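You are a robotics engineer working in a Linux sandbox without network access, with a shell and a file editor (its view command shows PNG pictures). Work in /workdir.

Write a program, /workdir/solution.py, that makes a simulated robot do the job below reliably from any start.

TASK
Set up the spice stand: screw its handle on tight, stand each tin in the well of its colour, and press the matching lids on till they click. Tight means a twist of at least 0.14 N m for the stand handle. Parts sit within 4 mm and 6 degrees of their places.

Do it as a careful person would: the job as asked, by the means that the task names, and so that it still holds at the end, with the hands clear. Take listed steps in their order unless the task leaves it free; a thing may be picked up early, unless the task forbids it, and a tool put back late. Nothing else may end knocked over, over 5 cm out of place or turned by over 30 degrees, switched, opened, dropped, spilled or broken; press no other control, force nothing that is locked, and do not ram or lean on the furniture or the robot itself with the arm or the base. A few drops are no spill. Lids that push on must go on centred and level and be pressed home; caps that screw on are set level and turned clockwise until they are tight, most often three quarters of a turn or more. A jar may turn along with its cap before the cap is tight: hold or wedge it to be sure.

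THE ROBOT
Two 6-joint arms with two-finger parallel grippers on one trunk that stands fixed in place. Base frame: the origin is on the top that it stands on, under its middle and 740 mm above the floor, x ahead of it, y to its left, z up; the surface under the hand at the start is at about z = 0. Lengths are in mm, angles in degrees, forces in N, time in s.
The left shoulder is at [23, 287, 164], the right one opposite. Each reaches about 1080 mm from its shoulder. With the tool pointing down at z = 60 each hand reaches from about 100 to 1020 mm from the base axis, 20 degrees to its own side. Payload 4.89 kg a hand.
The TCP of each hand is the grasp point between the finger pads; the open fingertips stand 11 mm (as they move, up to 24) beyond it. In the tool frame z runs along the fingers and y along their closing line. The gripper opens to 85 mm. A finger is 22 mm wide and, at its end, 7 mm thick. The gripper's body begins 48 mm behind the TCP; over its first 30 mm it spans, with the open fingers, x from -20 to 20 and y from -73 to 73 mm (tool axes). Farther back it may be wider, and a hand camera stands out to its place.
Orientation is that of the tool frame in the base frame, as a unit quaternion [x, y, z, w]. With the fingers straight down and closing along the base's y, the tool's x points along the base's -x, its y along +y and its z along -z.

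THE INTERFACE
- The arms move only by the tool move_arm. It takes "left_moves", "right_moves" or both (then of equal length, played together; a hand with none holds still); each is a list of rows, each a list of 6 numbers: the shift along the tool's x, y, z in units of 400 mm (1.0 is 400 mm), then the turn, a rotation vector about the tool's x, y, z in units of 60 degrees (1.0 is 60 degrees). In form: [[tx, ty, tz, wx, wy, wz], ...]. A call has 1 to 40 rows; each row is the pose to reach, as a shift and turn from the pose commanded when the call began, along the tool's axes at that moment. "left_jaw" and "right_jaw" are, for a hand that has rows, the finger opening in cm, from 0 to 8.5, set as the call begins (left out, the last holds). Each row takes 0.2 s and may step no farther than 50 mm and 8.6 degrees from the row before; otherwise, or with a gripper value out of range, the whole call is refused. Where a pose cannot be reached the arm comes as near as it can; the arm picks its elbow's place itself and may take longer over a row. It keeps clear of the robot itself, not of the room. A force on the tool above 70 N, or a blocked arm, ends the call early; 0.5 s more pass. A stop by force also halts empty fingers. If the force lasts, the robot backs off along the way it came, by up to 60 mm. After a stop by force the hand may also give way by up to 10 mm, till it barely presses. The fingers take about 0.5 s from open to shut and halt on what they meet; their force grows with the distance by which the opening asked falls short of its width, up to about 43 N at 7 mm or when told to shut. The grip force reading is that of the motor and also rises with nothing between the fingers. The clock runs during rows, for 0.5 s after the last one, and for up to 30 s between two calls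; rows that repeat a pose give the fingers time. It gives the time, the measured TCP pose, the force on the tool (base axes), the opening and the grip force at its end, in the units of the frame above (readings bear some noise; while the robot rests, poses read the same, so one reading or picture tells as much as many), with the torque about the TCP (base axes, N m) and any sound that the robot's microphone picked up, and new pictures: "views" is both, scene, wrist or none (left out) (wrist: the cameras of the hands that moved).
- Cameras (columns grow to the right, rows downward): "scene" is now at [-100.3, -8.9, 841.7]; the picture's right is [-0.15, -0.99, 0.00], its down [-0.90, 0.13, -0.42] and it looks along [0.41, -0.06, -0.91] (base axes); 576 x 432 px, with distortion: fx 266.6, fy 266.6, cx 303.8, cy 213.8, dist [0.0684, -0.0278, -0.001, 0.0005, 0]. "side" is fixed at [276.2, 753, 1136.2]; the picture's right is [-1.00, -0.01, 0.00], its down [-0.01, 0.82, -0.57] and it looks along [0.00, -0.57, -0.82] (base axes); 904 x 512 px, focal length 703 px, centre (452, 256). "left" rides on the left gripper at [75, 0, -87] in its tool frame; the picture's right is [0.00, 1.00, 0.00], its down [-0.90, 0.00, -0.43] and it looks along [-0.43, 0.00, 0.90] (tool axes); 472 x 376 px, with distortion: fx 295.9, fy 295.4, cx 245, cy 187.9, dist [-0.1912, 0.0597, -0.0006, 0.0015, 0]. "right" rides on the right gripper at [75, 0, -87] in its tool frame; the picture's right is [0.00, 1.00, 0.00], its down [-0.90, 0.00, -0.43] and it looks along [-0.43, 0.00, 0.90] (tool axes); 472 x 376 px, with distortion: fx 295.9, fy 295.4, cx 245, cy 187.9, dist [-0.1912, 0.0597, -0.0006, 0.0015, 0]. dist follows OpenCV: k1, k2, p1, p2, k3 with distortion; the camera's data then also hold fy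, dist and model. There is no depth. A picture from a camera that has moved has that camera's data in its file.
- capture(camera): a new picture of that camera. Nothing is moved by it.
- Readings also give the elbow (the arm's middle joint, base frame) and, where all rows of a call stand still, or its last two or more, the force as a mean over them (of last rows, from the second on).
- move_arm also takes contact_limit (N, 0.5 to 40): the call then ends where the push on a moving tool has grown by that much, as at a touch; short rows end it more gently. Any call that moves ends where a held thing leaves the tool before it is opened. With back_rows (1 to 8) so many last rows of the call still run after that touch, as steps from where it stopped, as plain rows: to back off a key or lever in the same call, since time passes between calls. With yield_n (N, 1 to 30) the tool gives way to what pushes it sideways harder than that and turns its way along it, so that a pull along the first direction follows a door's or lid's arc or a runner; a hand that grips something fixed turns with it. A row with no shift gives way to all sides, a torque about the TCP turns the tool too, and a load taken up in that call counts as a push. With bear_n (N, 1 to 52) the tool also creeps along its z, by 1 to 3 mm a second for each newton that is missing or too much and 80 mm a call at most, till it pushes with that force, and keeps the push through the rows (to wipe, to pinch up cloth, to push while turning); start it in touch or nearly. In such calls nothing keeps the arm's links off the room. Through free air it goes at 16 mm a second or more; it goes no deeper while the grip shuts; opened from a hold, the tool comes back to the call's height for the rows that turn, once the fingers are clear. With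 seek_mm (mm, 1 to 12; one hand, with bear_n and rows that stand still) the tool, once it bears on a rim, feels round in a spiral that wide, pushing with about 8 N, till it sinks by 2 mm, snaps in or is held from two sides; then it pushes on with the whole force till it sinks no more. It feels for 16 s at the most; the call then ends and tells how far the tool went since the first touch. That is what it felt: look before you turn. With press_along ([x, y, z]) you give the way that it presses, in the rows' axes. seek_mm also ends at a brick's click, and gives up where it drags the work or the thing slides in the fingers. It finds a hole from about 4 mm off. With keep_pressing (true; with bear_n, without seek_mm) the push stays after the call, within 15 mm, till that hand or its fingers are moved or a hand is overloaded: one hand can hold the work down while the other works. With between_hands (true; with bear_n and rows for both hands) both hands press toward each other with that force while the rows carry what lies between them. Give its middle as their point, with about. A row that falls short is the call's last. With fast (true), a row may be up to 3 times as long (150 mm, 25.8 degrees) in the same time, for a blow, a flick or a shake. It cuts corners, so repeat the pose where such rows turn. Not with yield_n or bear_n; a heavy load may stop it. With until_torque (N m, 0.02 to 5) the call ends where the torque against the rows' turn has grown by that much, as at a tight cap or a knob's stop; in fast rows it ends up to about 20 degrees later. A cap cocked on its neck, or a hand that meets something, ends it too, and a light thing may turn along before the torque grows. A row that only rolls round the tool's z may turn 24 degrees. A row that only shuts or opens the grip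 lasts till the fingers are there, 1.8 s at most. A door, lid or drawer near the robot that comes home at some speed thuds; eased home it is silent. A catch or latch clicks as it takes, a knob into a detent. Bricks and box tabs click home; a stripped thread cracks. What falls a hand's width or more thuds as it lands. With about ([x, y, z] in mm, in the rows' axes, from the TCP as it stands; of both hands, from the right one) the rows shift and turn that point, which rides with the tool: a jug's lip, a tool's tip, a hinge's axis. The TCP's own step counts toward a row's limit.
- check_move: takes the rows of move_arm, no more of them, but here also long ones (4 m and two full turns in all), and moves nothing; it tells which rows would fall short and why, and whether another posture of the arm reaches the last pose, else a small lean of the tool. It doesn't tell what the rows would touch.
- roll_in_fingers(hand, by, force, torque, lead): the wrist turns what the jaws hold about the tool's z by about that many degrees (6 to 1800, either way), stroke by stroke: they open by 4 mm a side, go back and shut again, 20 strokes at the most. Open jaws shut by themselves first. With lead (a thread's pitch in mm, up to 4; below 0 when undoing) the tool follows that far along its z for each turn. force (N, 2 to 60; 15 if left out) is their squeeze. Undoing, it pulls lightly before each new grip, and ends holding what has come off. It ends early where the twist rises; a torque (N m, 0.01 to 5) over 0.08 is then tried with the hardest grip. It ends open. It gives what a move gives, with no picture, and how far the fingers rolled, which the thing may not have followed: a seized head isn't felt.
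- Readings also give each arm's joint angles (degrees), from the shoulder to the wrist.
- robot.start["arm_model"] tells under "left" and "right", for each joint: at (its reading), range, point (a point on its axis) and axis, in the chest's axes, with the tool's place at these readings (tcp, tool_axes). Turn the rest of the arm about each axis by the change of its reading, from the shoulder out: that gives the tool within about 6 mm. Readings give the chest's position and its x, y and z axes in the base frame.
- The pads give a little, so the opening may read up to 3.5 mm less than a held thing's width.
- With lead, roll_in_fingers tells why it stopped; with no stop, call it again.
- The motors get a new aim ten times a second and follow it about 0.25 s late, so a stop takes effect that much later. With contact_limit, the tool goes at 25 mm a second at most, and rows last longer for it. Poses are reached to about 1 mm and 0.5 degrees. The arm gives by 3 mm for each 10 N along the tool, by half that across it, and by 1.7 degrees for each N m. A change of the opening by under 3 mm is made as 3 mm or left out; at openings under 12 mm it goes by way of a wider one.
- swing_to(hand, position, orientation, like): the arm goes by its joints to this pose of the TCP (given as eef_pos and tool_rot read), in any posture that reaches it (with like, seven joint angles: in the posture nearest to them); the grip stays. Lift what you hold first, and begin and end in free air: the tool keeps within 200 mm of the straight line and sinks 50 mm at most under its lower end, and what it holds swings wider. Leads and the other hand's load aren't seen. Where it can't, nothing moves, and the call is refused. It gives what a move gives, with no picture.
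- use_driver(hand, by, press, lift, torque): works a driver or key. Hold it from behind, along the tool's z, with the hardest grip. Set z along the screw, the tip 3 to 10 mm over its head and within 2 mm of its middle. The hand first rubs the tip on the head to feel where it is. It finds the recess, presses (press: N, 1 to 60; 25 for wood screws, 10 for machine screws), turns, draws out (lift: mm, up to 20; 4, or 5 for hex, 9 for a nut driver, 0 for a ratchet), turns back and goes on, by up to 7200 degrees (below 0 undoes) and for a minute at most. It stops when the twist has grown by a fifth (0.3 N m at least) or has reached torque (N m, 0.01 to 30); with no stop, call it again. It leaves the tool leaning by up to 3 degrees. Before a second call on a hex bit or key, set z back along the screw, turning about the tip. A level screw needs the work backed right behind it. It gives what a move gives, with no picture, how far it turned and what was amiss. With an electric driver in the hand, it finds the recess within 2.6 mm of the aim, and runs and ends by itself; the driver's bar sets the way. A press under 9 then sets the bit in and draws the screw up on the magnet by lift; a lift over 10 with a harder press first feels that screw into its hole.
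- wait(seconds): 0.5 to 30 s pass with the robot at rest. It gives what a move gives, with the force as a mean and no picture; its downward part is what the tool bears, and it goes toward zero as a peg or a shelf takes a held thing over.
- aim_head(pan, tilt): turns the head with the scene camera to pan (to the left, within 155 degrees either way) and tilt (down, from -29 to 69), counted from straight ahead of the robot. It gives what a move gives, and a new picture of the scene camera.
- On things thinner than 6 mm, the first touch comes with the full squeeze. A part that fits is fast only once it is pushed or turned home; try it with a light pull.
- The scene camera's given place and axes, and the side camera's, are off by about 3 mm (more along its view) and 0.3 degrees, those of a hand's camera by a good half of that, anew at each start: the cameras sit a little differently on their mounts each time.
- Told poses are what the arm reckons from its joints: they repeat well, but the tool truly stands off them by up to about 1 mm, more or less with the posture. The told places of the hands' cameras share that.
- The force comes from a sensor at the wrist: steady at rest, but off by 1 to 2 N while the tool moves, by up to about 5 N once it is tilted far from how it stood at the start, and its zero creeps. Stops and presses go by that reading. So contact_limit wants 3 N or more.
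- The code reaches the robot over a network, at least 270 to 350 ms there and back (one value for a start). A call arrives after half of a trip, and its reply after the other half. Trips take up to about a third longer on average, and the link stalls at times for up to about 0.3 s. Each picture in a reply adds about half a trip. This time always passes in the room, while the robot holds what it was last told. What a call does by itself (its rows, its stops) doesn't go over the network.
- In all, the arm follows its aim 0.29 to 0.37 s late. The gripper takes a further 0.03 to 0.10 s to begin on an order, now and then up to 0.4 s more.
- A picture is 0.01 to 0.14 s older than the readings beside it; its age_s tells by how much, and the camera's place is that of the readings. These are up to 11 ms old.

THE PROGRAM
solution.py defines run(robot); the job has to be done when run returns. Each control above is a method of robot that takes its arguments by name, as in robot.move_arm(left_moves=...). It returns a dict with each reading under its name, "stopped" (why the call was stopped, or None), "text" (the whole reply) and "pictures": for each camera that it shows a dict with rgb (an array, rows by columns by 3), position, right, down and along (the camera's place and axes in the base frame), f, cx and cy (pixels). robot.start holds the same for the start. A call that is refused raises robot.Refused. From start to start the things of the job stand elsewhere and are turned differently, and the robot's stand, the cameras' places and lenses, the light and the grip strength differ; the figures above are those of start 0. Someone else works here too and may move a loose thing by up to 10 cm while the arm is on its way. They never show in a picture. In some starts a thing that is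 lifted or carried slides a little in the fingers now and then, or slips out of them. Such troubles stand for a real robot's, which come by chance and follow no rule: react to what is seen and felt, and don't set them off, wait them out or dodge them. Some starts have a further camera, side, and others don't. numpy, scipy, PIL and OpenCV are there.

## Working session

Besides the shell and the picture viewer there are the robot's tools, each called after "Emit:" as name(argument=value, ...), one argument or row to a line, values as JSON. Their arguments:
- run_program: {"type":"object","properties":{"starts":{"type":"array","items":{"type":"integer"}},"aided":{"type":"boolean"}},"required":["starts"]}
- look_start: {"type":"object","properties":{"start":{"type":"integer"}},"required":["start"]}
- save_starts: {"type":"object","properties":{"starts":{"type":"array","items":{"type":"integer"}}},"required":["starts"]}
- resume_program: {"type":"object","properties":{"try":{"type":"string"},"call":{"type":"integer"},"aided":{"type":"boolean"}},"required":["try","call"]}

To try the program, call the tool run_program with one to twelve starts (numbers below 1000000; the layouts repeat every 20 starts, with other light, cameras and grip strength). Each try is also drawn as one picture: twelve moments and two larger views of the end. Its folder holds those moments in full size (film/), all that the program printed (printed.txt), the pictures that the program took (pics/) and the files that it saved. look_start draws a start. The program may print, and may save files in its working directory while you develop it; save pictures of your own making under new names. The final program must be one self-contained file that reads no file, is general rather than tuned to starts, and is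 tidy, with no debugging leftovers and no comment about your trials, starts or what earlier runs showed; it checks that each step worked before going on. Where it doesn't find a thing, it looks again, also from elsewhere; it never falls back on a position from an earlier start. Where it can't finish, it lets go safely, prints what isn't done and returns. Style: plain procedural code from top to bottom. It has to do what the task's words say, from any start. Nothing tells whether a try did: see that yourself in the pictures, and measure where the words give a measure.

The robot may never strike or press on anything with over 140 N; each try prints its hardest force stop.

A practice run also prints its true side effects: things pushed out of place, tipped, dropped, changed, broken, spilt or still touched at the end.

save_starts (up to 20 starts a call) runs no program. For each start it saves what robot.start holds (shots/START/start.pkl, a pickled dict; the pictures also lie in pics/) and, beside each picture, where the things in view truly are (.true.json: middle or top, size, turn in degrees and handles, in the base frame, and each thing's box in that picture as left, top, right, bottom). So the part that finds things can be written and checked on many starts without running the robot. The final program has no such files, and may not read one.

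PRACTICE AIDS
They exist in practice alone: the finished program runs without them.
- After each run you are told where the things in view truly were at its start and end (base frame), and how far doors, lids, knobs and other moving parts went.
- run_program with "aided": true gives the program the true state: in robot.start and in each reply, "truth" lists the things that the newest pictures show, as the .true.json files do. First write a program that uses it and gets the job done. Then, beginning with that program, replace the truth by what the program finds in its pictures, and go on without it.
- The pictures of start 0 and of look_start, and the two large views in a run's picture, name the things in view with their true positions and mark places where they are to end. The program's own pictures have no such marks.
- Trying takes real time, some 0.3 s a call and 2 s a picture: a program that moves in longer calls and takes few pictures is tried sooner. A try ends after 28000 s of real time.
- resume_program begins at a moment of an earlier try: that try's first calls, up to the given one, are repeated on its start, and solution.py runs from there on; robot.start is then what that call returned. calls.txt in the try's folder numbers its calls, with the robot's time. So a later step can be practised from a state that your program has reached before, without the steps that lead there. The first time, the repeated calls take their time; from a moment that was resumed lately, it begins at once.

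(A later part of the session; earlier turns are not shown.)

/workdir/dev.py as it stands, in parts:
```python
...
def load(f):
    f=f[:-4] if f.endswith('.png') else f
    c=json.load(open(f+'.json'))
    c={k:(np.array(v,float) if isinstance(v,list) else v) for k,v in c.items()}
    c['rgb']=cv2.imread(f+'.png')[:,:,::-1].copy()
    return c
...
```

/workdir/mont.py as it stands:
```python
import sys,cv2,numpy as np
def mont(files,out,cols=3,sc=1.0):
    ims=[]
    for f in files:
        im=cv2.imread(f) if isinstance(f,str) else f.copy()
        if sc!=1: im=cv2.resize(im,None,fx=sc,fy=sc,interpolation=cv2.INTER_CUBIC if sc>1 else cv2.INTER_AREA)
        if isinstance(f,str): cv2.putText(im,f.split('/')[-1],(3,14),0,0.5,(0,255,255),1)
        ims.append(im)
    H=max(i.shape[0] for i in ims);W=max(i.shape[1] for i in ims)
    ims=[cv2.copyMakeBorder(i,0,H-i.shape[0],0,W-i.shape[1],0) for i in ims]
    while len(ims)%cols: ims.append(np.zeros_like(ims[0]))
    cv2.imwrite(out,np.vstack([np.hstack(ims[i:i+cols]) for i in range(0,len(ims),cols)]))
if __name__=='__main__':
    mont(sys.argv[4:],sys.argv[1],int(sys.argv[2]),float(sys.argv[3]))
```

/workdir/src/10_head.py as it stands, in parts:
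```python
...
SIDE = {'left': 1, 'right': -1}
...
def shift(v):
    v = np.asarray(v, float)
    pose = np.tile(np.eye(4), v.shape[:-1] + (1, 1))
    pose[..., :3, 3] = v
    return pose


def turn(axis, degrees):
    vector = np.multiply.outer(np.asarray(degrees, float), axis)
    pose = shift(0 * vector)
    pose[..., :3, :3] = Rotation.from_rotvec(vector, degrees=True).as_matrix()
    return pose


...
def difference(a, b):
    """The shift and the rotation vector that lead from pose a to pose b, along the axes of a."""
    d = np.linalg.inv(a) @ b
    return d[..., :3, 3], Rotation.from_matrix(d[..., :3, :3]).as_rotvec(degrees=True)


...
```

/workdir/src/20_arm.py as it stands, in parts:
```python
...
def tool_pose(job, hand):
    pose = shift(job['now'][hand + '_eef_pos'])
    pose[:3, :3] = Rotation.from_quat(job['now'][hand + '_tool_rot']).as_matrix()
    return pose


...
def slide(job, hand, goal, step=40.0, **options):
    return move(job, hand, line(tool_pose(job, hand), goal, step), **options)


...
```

```bash
cd /workdir && python3 mont.py v/a.png 2 0.8 runs/010_start38/pics/000_side.png runs/010_start33/pics/000_side.png runs/010_start35/pics/000_side.png runs/010_start34/pics/000_side.png runs/010_start38/pics/000_scene.png runs/010_start33/pics/000_scene.png; for s in 38 33 35 34; do cat runs/010_start$s/pics/000_side.json | cut -c1-400; echo; done
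```

```text
{"position": [-93.7, -81.1, 1377.2], "right": [0.094, -0.9956, 0.0], "down": [-0.9396, -0.0887, -0.3306], "along": [0.3292, 0.0311, -0.9438], "f": 703.4, "cx": 452.0, "cy": 256.0, "age_s": 0.059}

{"position": [-14.0, 25.2, 1044.6], "right": [-0.1352, -0.9908, 0.0], "down": [-0.9139, 0.1247, -0.3864], "along": [0.3828, -0.0522, -0.9223], "f": 622.9, "cx": 452.0, "cy": 256.0, "age_s": 0.073}

{"position": [321.3, 740.4, 1220.9], "right": [-0.9958, 0.0911, 0.0], "down": [0.0787, 0.8601, -0.504], "along": [-0.0459, -0.5019, -0.8637], "f": 703.4, "cx": 452.0, "cy": 256.0, "age_s": 0.076}

{"position": [-79.8, 997.8, 854.7], "right": [-0.8917, -0.4527, 0.0], "down": [-0.2754, 0.5425, -0.7937], "along": [0.3593, -0.7077, -0.6084], "f": 703.4, "cx": 452.0, "cy": 256.0, "age_s": 0.092}
```

View /workdir/v/a.png

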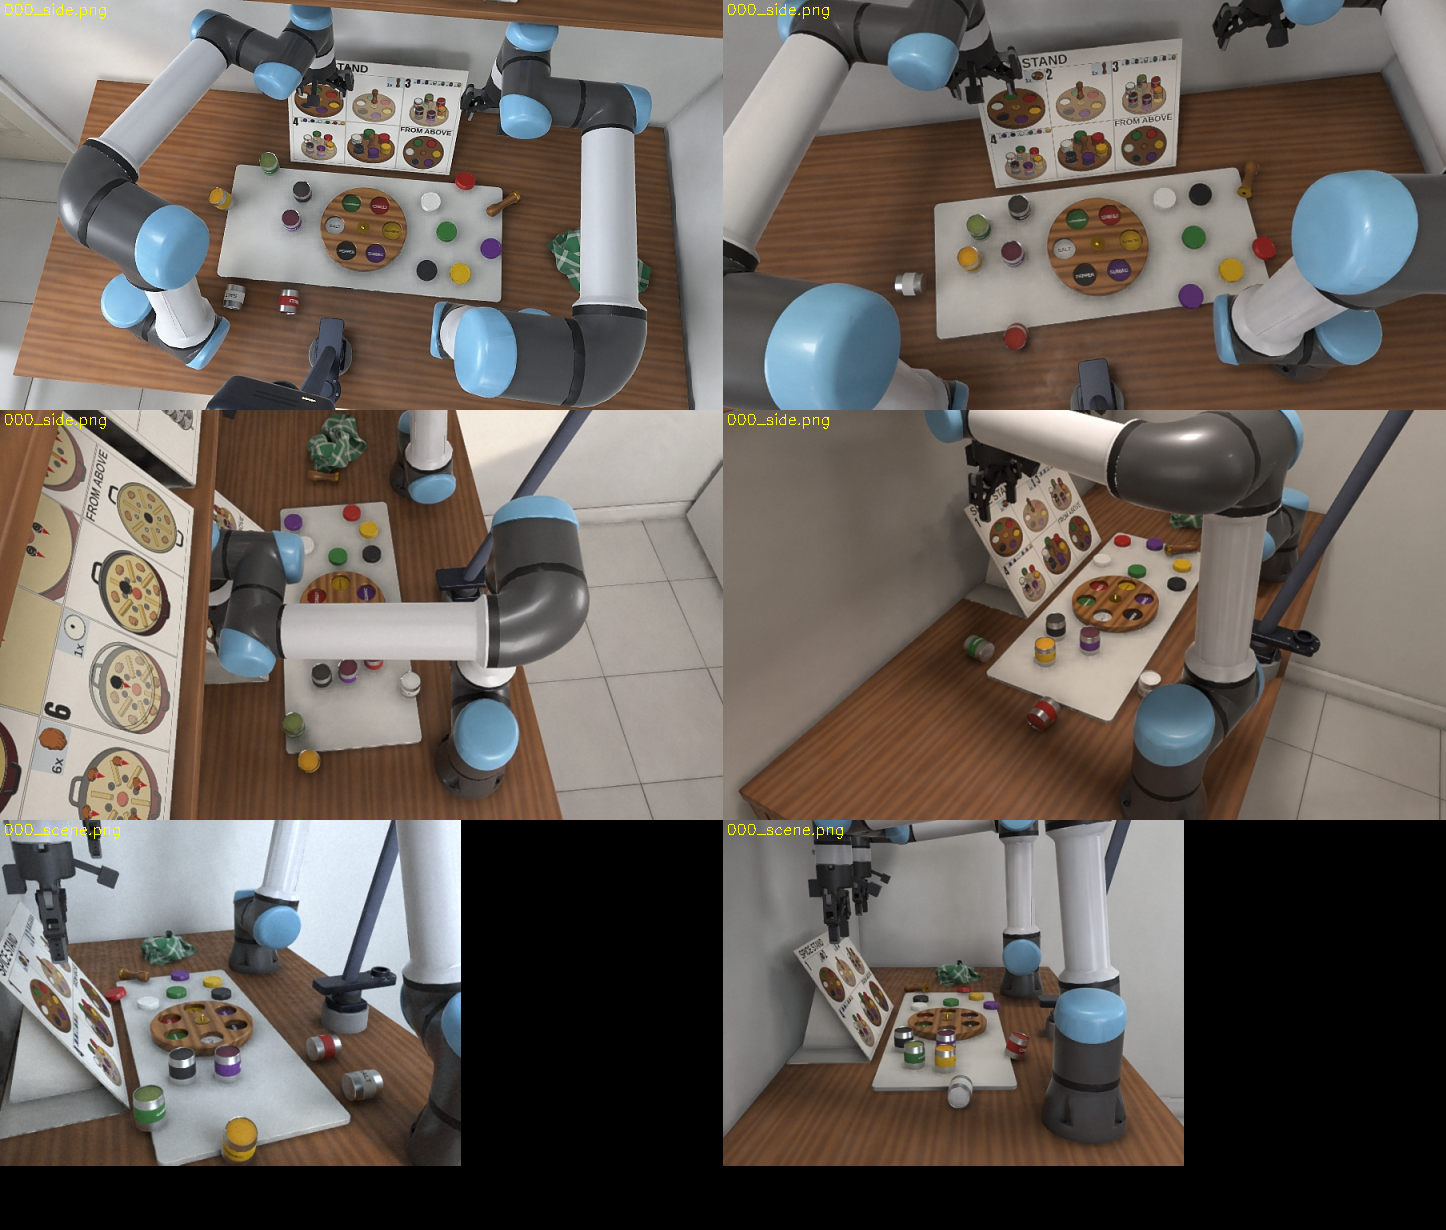

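```bash
cd /workdir && python3 - <<'E'
from mont import mont
import cv2,glob,os
ims=[]
for s in list(range(20))+list(range(30,40)):
    f=f'shots/{s}/pics/000_side.png' if s<20 else f'runs/010_start{s}/pics/000_side.png'
    if not os.path.exists(f): print('none',s); continue
    im=cv2.resize(cv2.imread(f),None,fx=.33,fy=.33,interpolation=cv2.INTER_AREA); cv2.putText(im,str(s),(3,16),0,.6,(0,255,255),2); ims.append(im)
mont(ims,'v/a.png',5)
E
```

```text
(no output)
```

View /workdir/v/a.png

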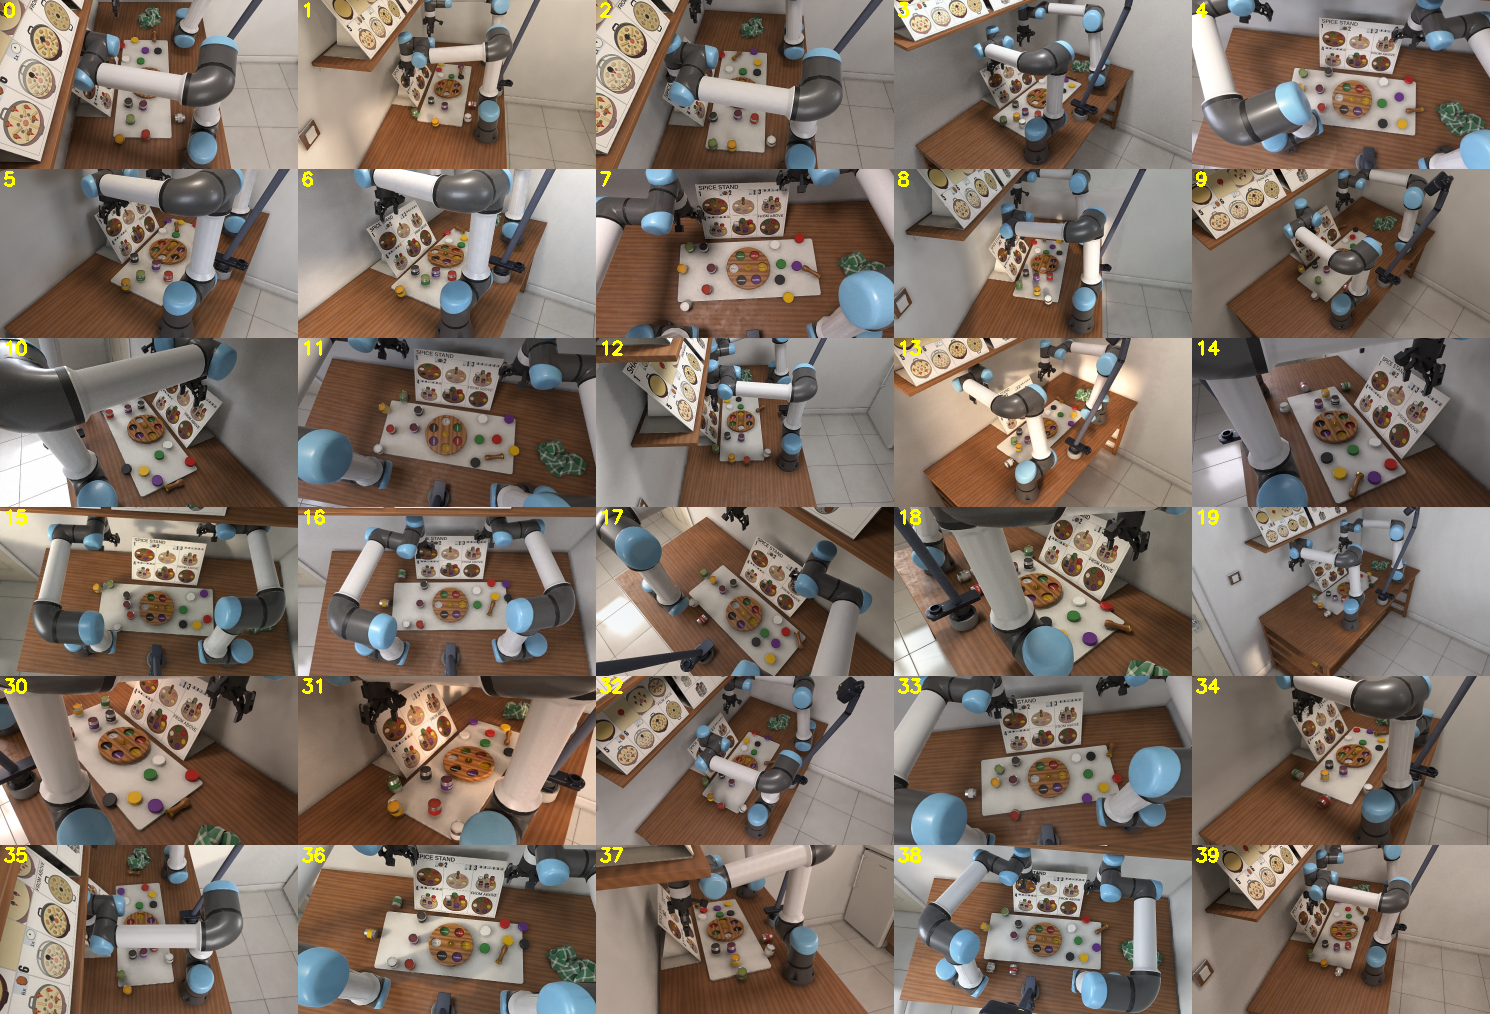

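```bash
cd /workdir
ls runs/008_start0/pics/*.png runs/005_start0/pics/*.png runs/003_start0/pics/*.png | xargs -n1 basename | tr '\n' ' '; python3 mont.py v/a.png 4 0.8 $(ls runs/008_start0/pics/*.png | grep -v 000_ | head -16)
```

```text
000_left.png 000_right.png 000_scene.png 000_side.png 001_left.png 002_right.png 003_right.png 005_right.png 006_right.png 008_right.png 011_right.png 012_right.png 014_right.png 015_right.png 018_left.png 019_left.png 022_left.png 000_left.png 000_right.png 000_scene.png 000_side.png 008_right.png 012_right.png 014_right.png 019_right.png 022_right.png 027_right.png 031_right.png 034_right.png 039_right.png 048_right.png 063_right.png 066_scene.png 071_left.png 075_left.png 077_left.png 081_left.png 084_left.png 093_right.png 096_right.png 099_right.png 102_right.png 118_right.png 123_left.png 127_left.png 129_left.png 133_left.png 137_left.png 142_right.png 145_right.png 148_right.png 151_right.png 166_right.png 
```

View /workdir/v/a.png

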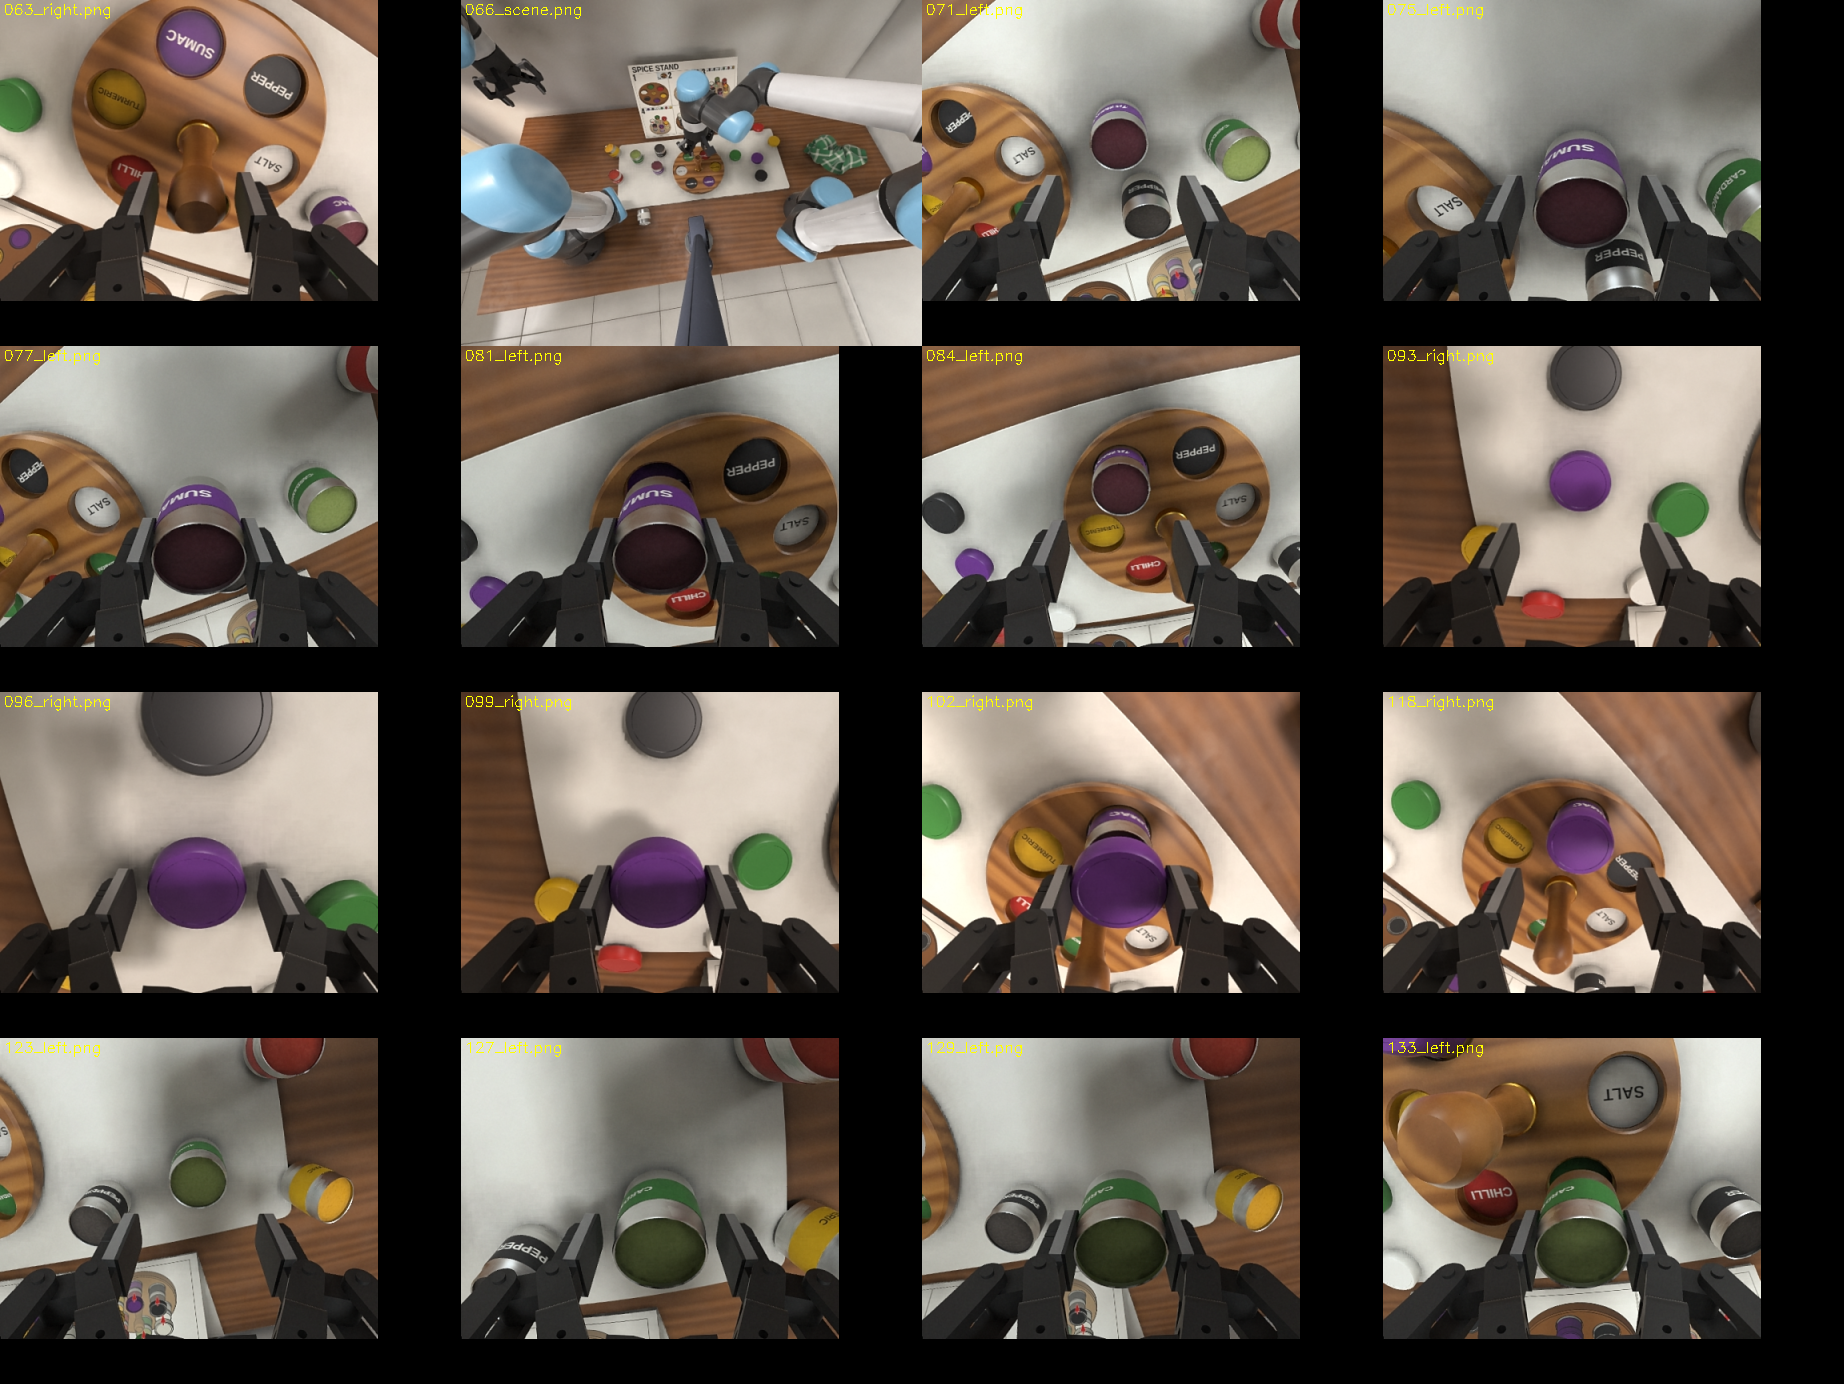

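```bash
cd /workdir && python3 - <<'E'
import json,glob,numpy as np
exec(open('src/10_head.py').read())
for run in ['009_start0','009_start5','010_start33']:
    log=json.load(open(f'runs/{run}/log.json')); fs=[f for f in sorted(glob.glob(f'runs/{run}/pics/*.json')) if '000_' not in f]
    M=[]
    for l,f in zip(log,fs):
        c=json.load(open(f)); P=shift(c['position']); P[:3,:3]=np.stack([c['right'],c['down'],c['along']],1)
        m=np.linalg.inv(np.array(l['pose']))@P; M.append(np.r_[m[:3,3],np.degrees(np.arctan2(-m[0,2],m[2,2])),np.degrees(m[1,2])])
    M=np.array(M); print(run,M[:6].mean(0).round(2),M[6:].mean(0).round(2),M.std(0).round(2))
print(c)
E
python3 - <<'E'
import cv2,sys
sys.path.insert(0,'/workdir')
from mont import mont
def crop(f,x,y,w=150,h=170,s=4):
    im=cv2.imread('/workdir/runs/'+f)[y:y+h,x:x+w]; return cv2.resize(im,None,fx=s,fy=s,interpolation=cv2.INTER_CUBIC)
mont([crop('008_start0/pics/129_left.png',172,155),crop('008_start0/pics/099_right.png',172,150),crop('008_start0/pics/102_right.png',172,130)],'/workdir/v/a.png',3)
E
```

```text
009_start0 [ 75.19   0.11 -88.06  25.46  -0.1 ] [ 7.433e+01  4.200e-01 -8.743e+01  2.545e+01  5.000e-02] [0.72 0.46 0.36 0.08 0.14]
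009_start5 [ 7.521e+01  3.100e-01 -8.808e+01  2.545e+01 -5.000e-02] [ 74.32   0.45 -87.16  25.43   0.09] [0.68 0.49 0.53 0.07 0.12]
010_start33 [ 7.504e+01  4.000e-02 -8.808e+01  2.547e+01 -1.000e-01] [ 7.576e+01 -2.000e-01 -8.699e+01  2.544e+01  1.000e-02] [0.53 0.69 0.61 0.09 0.1 ]
{'position': [311.5, -132.8, 246.4], 'right': [-1.0, 0.0058, 0.0019], 'down': [0.006, 0.9012, 0.4334], 'along': [0.0008, 0.4334, -0.9012], 'f': 295.9, 'cx': 245.0, 'cy': 187.9, 'fy': 295.4, 'dist': [-0.1912, 0.0597, -0.0006, 0.0015, 0], 'model': 'radial', 'age_s': 0.045}
```

View /workdir/v/a.png

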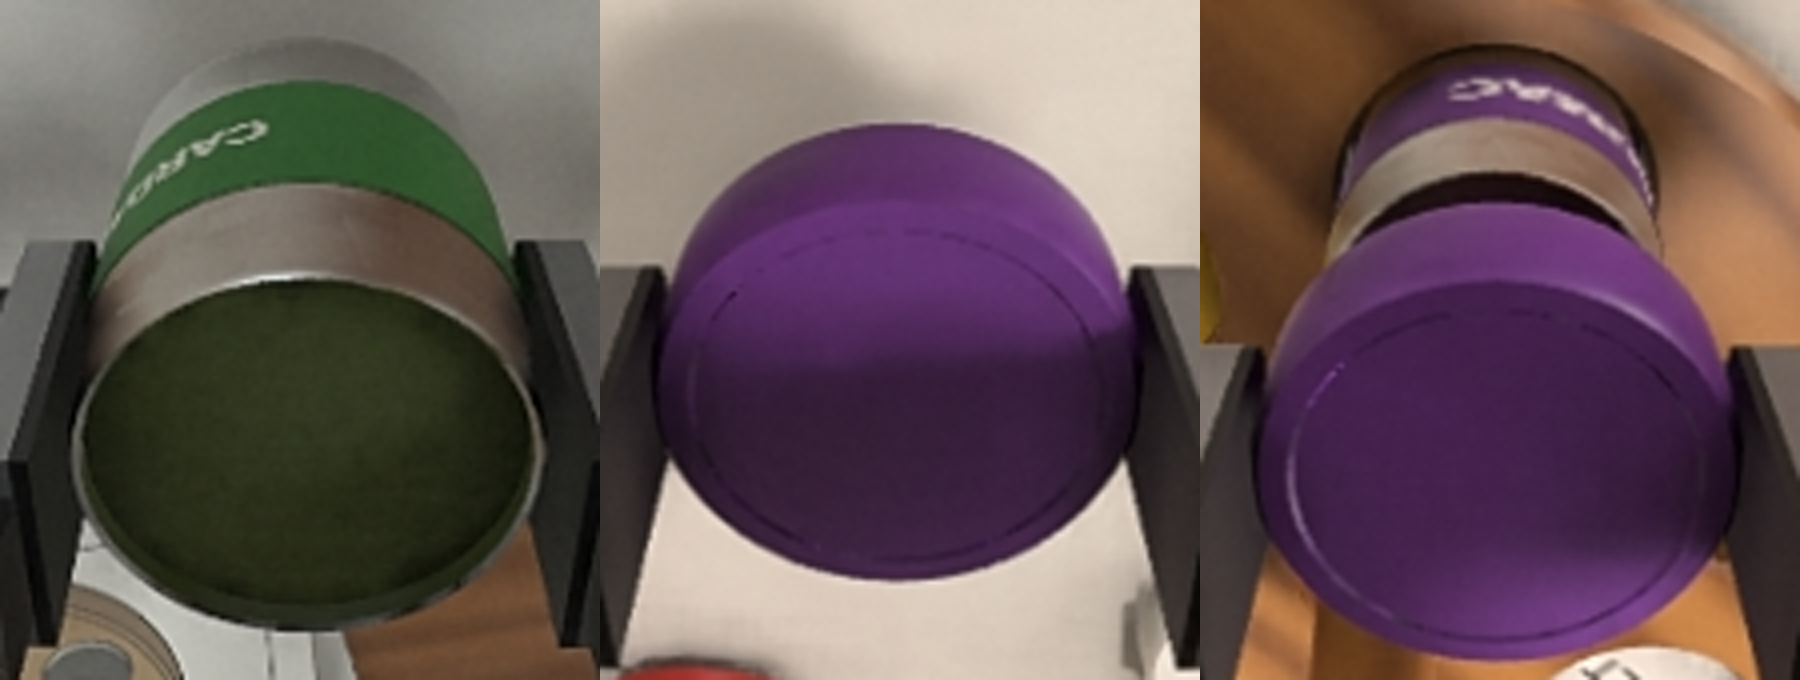

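```bash
cd /workdir && python3 - <<'E'
import pickle,numpy as np
exec(open('src/10_head.py').read())
M=[]
for s in range(20):
    d=pickle.load(open(f'shots/{s}/start.pkl','rb'))
    for h in SIDE:
        c=d['pictures'][h]; P=shift(c['position']); P[:3,:3]=np.stack([c['right'],c['down'],c['along']],1)
        T=shift(d[h+'_eef_pos']); T[:3,:3]=Rotation.from_quat(d[h+'_tool_rot']).as_matrix()
        m=np.linalg.inv(T)@P; M.append(np.r_[m[:3,3],np.degrees(np.arctan2(-m[0,2],m[2,2])),np.degrees(m[1,2])])
M=np.array(M); print(M.mean(0).round(3),M.std(0).round(3)); print({k:(v if k!='rgb' else v.shape) for k,v in c.items()})
E
cat > /tmp/r.py <<'E'
def cam(c):
    P=shift(c['position']); P[:3,:3]=np.stack([c['right'],c['down'],c['along']],1); return P
def show(job,h,goal,tag):
    w,s=difference(goal,tool_pose(job,h)); print(tag,w.round(2),s.round(2))
def run(robot):
    job={'robot':robot,'now':robot.start,'parts':{},'clutter':[],'stand':None,'board':{'at':np.array([310.,0,0]),'yaw':0},'leaflet':{'at':np.array([480.,0,0]),'yaw':0,'half':330}}
    h='right'
    for at,yaw in (((330,-200,200),0),((330,-200,140),0),((330,-200,130),0),((331,-200,130),0),((331,-200.5,130),0),((331,-200.5,120),0),((280,-120,150),60),((280,-120,130),60),((280.5,-120,130),60),((280.5,-120,118),60)):
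        goal=shift(at)@turn(Z,yaw)@turn(Y,180)
        slide(job,h,goal); show(job,h,goal,str(at)+' reply')
        for k in range(2):
            job['now']=robot.wait(seconds=0.5); show(job,h,goal,'   wait')
        c=robot.capture(camera=h)['pictures'][h]
        m=np.linalg.inv(tool_pose(job,h))@cam(c); print('   mount',m[:3,3].round(2),np.degrees(np.arctan2(-m[0,2],m[2,2])).round(2))
    print(job['now']['text'])
E
cat src/10_head.py src/20_arm.py src/40_plan.py /tmp/r.py > solution.py
```

```text
[ 7.4903e+01  3.2800e-01 -8.7549e+01  2.5485e+01 -1.0000e-03] [0.629 0.672 0.513 0.055 0.047]
{'position': array([ 472.2, -124.6,  394.8]), 'right': array([ 1.e-03,  1.e+00, -1.e-04]), 'down': array([ 9.025e-01, -8.000e-04,  4.307e-01]), 'along': array([ 4.307e-01, -6.000e-04, -9.025e-01]), 'f': 295.9, 'cx': 245.0, 'cy': 187.9, 'fy': 295.4, 'dist': array([-0.1912,  0.0597, -0.0006,  0.0015,  0.    ]), 'model': 'radial', 'age_s': 0.111, 'rgb': (376, 472, 3)}
```

Emit:
run_program(
  starts=[0],
  aided=true,
)

```text
start 0: the program ran to its end; ended at 45 s after 40 calls; force stops 0; side effects: none; picture: runs/012_start0/film.png
truly, at the start (base frame, mm): spice stand middle [290.0, -36.0, 30.0], turned -91.0 degrees; yellow spice tin middle [426.0, 317.0, 32.0], turned -115.0 degrees; red spice tin middle [296.0, 299.0, 36.0], turned -108.0 degrees; green spice tin middle [376.0, 215.0, 36.0], turned -50.0 degrees; white spice tin middle [119.0, 196.0, 23.0], turned 96.0 degrees; black spice tin middle [393.0, 115.0, 36.0], turned -119.0 degrees; purple spice tin middle [313.0, 131.0, 36.0], turned -91.0 degrees; yellow tin lid middle [382.0, -390.0, 17.0], turned -73.0 degrees; red tin lid middle [468.0, -341.0, 14.0], turned 44.0 degrees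; green tin lid middle [337.0, -205.0, 17.0], turned 13.0 degrees; white tin lid middle [431.0, -219.0, 17.0], turned 98.0 degrees; black tin lid middle [226.0, -292.0, 17.0], turned 31.0 degrees; purple tin lid middle [309.0, -296.0, 17.0], turned 89.0 degrees; stand handle middle [249.0, -416.0, 21.0], turned -156.0 degrees; spice stand leaflet middle [581.0, -29.0, 133.0], turned -91.0 degrees; white prep board middle [311.0, -49.0, 5.0], turned -91.0 degrees
truly, at the end (base frame, mm): spice stand middle [290.0, -36.0, 30.0], turned -91.0 degrees; yellow spice tin middle [426.0, 317.0, 32.0], turned -115.0 degrees; red spice tin middle [296.0, 299.0, 36.0], turned -108.0 degrees; green spice tin middle [376.0, 215.0, 36.0], turned -50.0 degrees; white spice tin middle [119.0, 196.0, 23.0], turned 96.0 degrees; black spice tin middle [393.0, 115.0, 36.0], turned -119.0 degrees; purple spice tin middle [313.0, 131.0, 36.0], turned -91.0 degrees; yellow tin lid middle [382.0, -390.0, 17.0], turned -73.0 degrees; red tin lid middle [468.0, -341.0, 14.0], turned 44.0 degrees; green tin lid middle [337.0, -205.0, 17.0], turned 13.0 degrees; white tin lid middle [431.0, -219.0, 17.0], turned 98.0 degrees; black tin lid middle [226.0, -292.0, 17.0], turned 31.0 degrees; purple tin lid middle [309.0, -296.0, 17.0], turned 89.0 degrees; stand handle middle [249.0, -416.0, 21.0], turned -156.0 degrees; white prep board middle [311.0, -49.0, 5.0], turned -91.0 degrees; spice stand leaflet middle [581.0, -29.0, 133.0], turned -91.0 degrees
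7 -87.05] 25.51
(330, -200, 140) reply [ 0.  -0.1 -0.4] [0.   0.11 0.  ]
   wait [ 0.1  0.  -0.1] [0.   0.11 0.  ]
   wait [ 0.1  0.  -0.1] [0.   0.11 0.  ]
   mount [ 74.37   1.   -87.05] 25.53
(330, -200, 130) reply [ 0.1  0.2 -0.2] [0.   0.11 0.  ]
   wait [ 0.1  0.2 -0.1] [0.   0.11 0.  ]
   wait [ 0.1  0.2 -0.1] [0.   0.11 0.  ]
   mount [ 74.37   0.9  -87.05] 25.53
(331, -200, 130) reply [ 0.   0.1 -0.2] [0.   0.11 0.  ]
   wait [ 0.   0.1 -0.2] [0.   0.11 0.  ]
   wait [ 0.   0.1 -0.2] [0.   0.11 0.  ]
   mount [ 74.37   0.8  -86.95] 25.53
(331, -200.5, 130) reply [-0.9  0.3 -0.1] [ 0.11 -0.46 -0.  ]
   wait [-0.8  0.3 -0.1] [ 0.11 -0.46 -0.  ]
   wait [-0.8  0.3 -0.1] [ 0.11 -0.46 -0.  ]
   mount [ 74.31   0.73 -87.1 ] 25.46
(331, -200.5, 120) reply [ 0.3 -0.4  0.7] [0.   0.11 0.  ]
   wait [ 0.3 -0.4  0.5] [0.   0.11 0.  ]
   wait [ 0.3 -0.4  0.5] [0.   0.11 0.  ]
   mount [ 74.37   0.7  -87.25] 25.54
(280, -120, 150) reply [-0.08  0.86 -0.1 ] [-0.2  -0.11 -0.  ]
   wait [ 0.2   0.35 -0.1 ] [-0.1  -0.06 -0.1 ]
   wait [ 0.2   0.35 -0.1 ] [-0.1  -0.06 -0.1 ]
   mount [ 73.51  -0.64 -87.17] 25.34
(280, -120, 130) reply [ 0.04 -0.14 -0.5 ] [-0.06  0.1  -0.1 ]
   wait [ 0.09 -0.05 -0.5 ] [-0.1  -0.06 -0.1 ]
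   wait [ 0.09 -0.05 -0.5 ] [-0.1  -0.06 -0.1 ]
   mount [ 73.58  -0.33 -87.07] 25.34
(280.5, -120, 130) reply [0.25 0.43 0.5 ] [-0.06  0.1  -0.1 ]
   wait [0.25 0.43 0.5 ] [-0.1  -0.06 -0.1 ]
   wait [0.25 0.43 0.5 ] [-0.1  -0.06 -0.1 ]
   mount [ 73.7   -0.52 -87.07] 25.36
(280.5, -120, 118) reply [ 0.12 -0.19 -0.3 ] [0.13 0.47 0.51]
   wait [ 0.04 -0.14 -0.4 ] [0.13 0.47 0.41]
   wait [-0.05 -0.09 -0.4 ] [0.13 0.47 0.41]
   mount [ 73.85  -0.45 -87.3 ] 25.42
t: 44.9
left_eef_pos: [541.0, 148.0, 308.1]
left_tool_rot: [-0.001, 1.0, -0.001, 0.001]
left_wrist_force: [0.2, 0.2, 0.0]
left_mean force: [0.23, 0.02, -0.06]
left_moment: [-0.03, 0.02, 0.0]
left_gripper_width: 85.2
left_grip_force: 0.1
left_joint angles: [15.4, 6.1, 0.0, 89.3, 95.5, 90.0, 15.5]
left_elbow: [102.0, 401.0, 587.0]
right_eef_pos: [280.6, -120.0, 118.4]
right_tool_rot: [-0.497, 0.868, -0.003, -0.003]
right_wrist_force: [-0.4, -0.1, 0.4]
right_mean force: [-0.24, 0.07, 0.5]
right_moment: [-0.02, -0.07, 0.02]
right_gripper_width: 85.2
right_grip_force: 0.1
right_joint angles: [32.8, -10.0, 0.0, 134.4, 124.0, 90.3, -26.8]
right_elbow: [-6.1, -454.0, 583.0]
chest position: [0.0, 0.1, 163.9]
chest axes: [[1.0, 0.0, 0.0], [0.0, 1.0, 0.0], [0.0, 0.0, 1.0]]
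head pan, tilt: [-8.4, 65.3]
```

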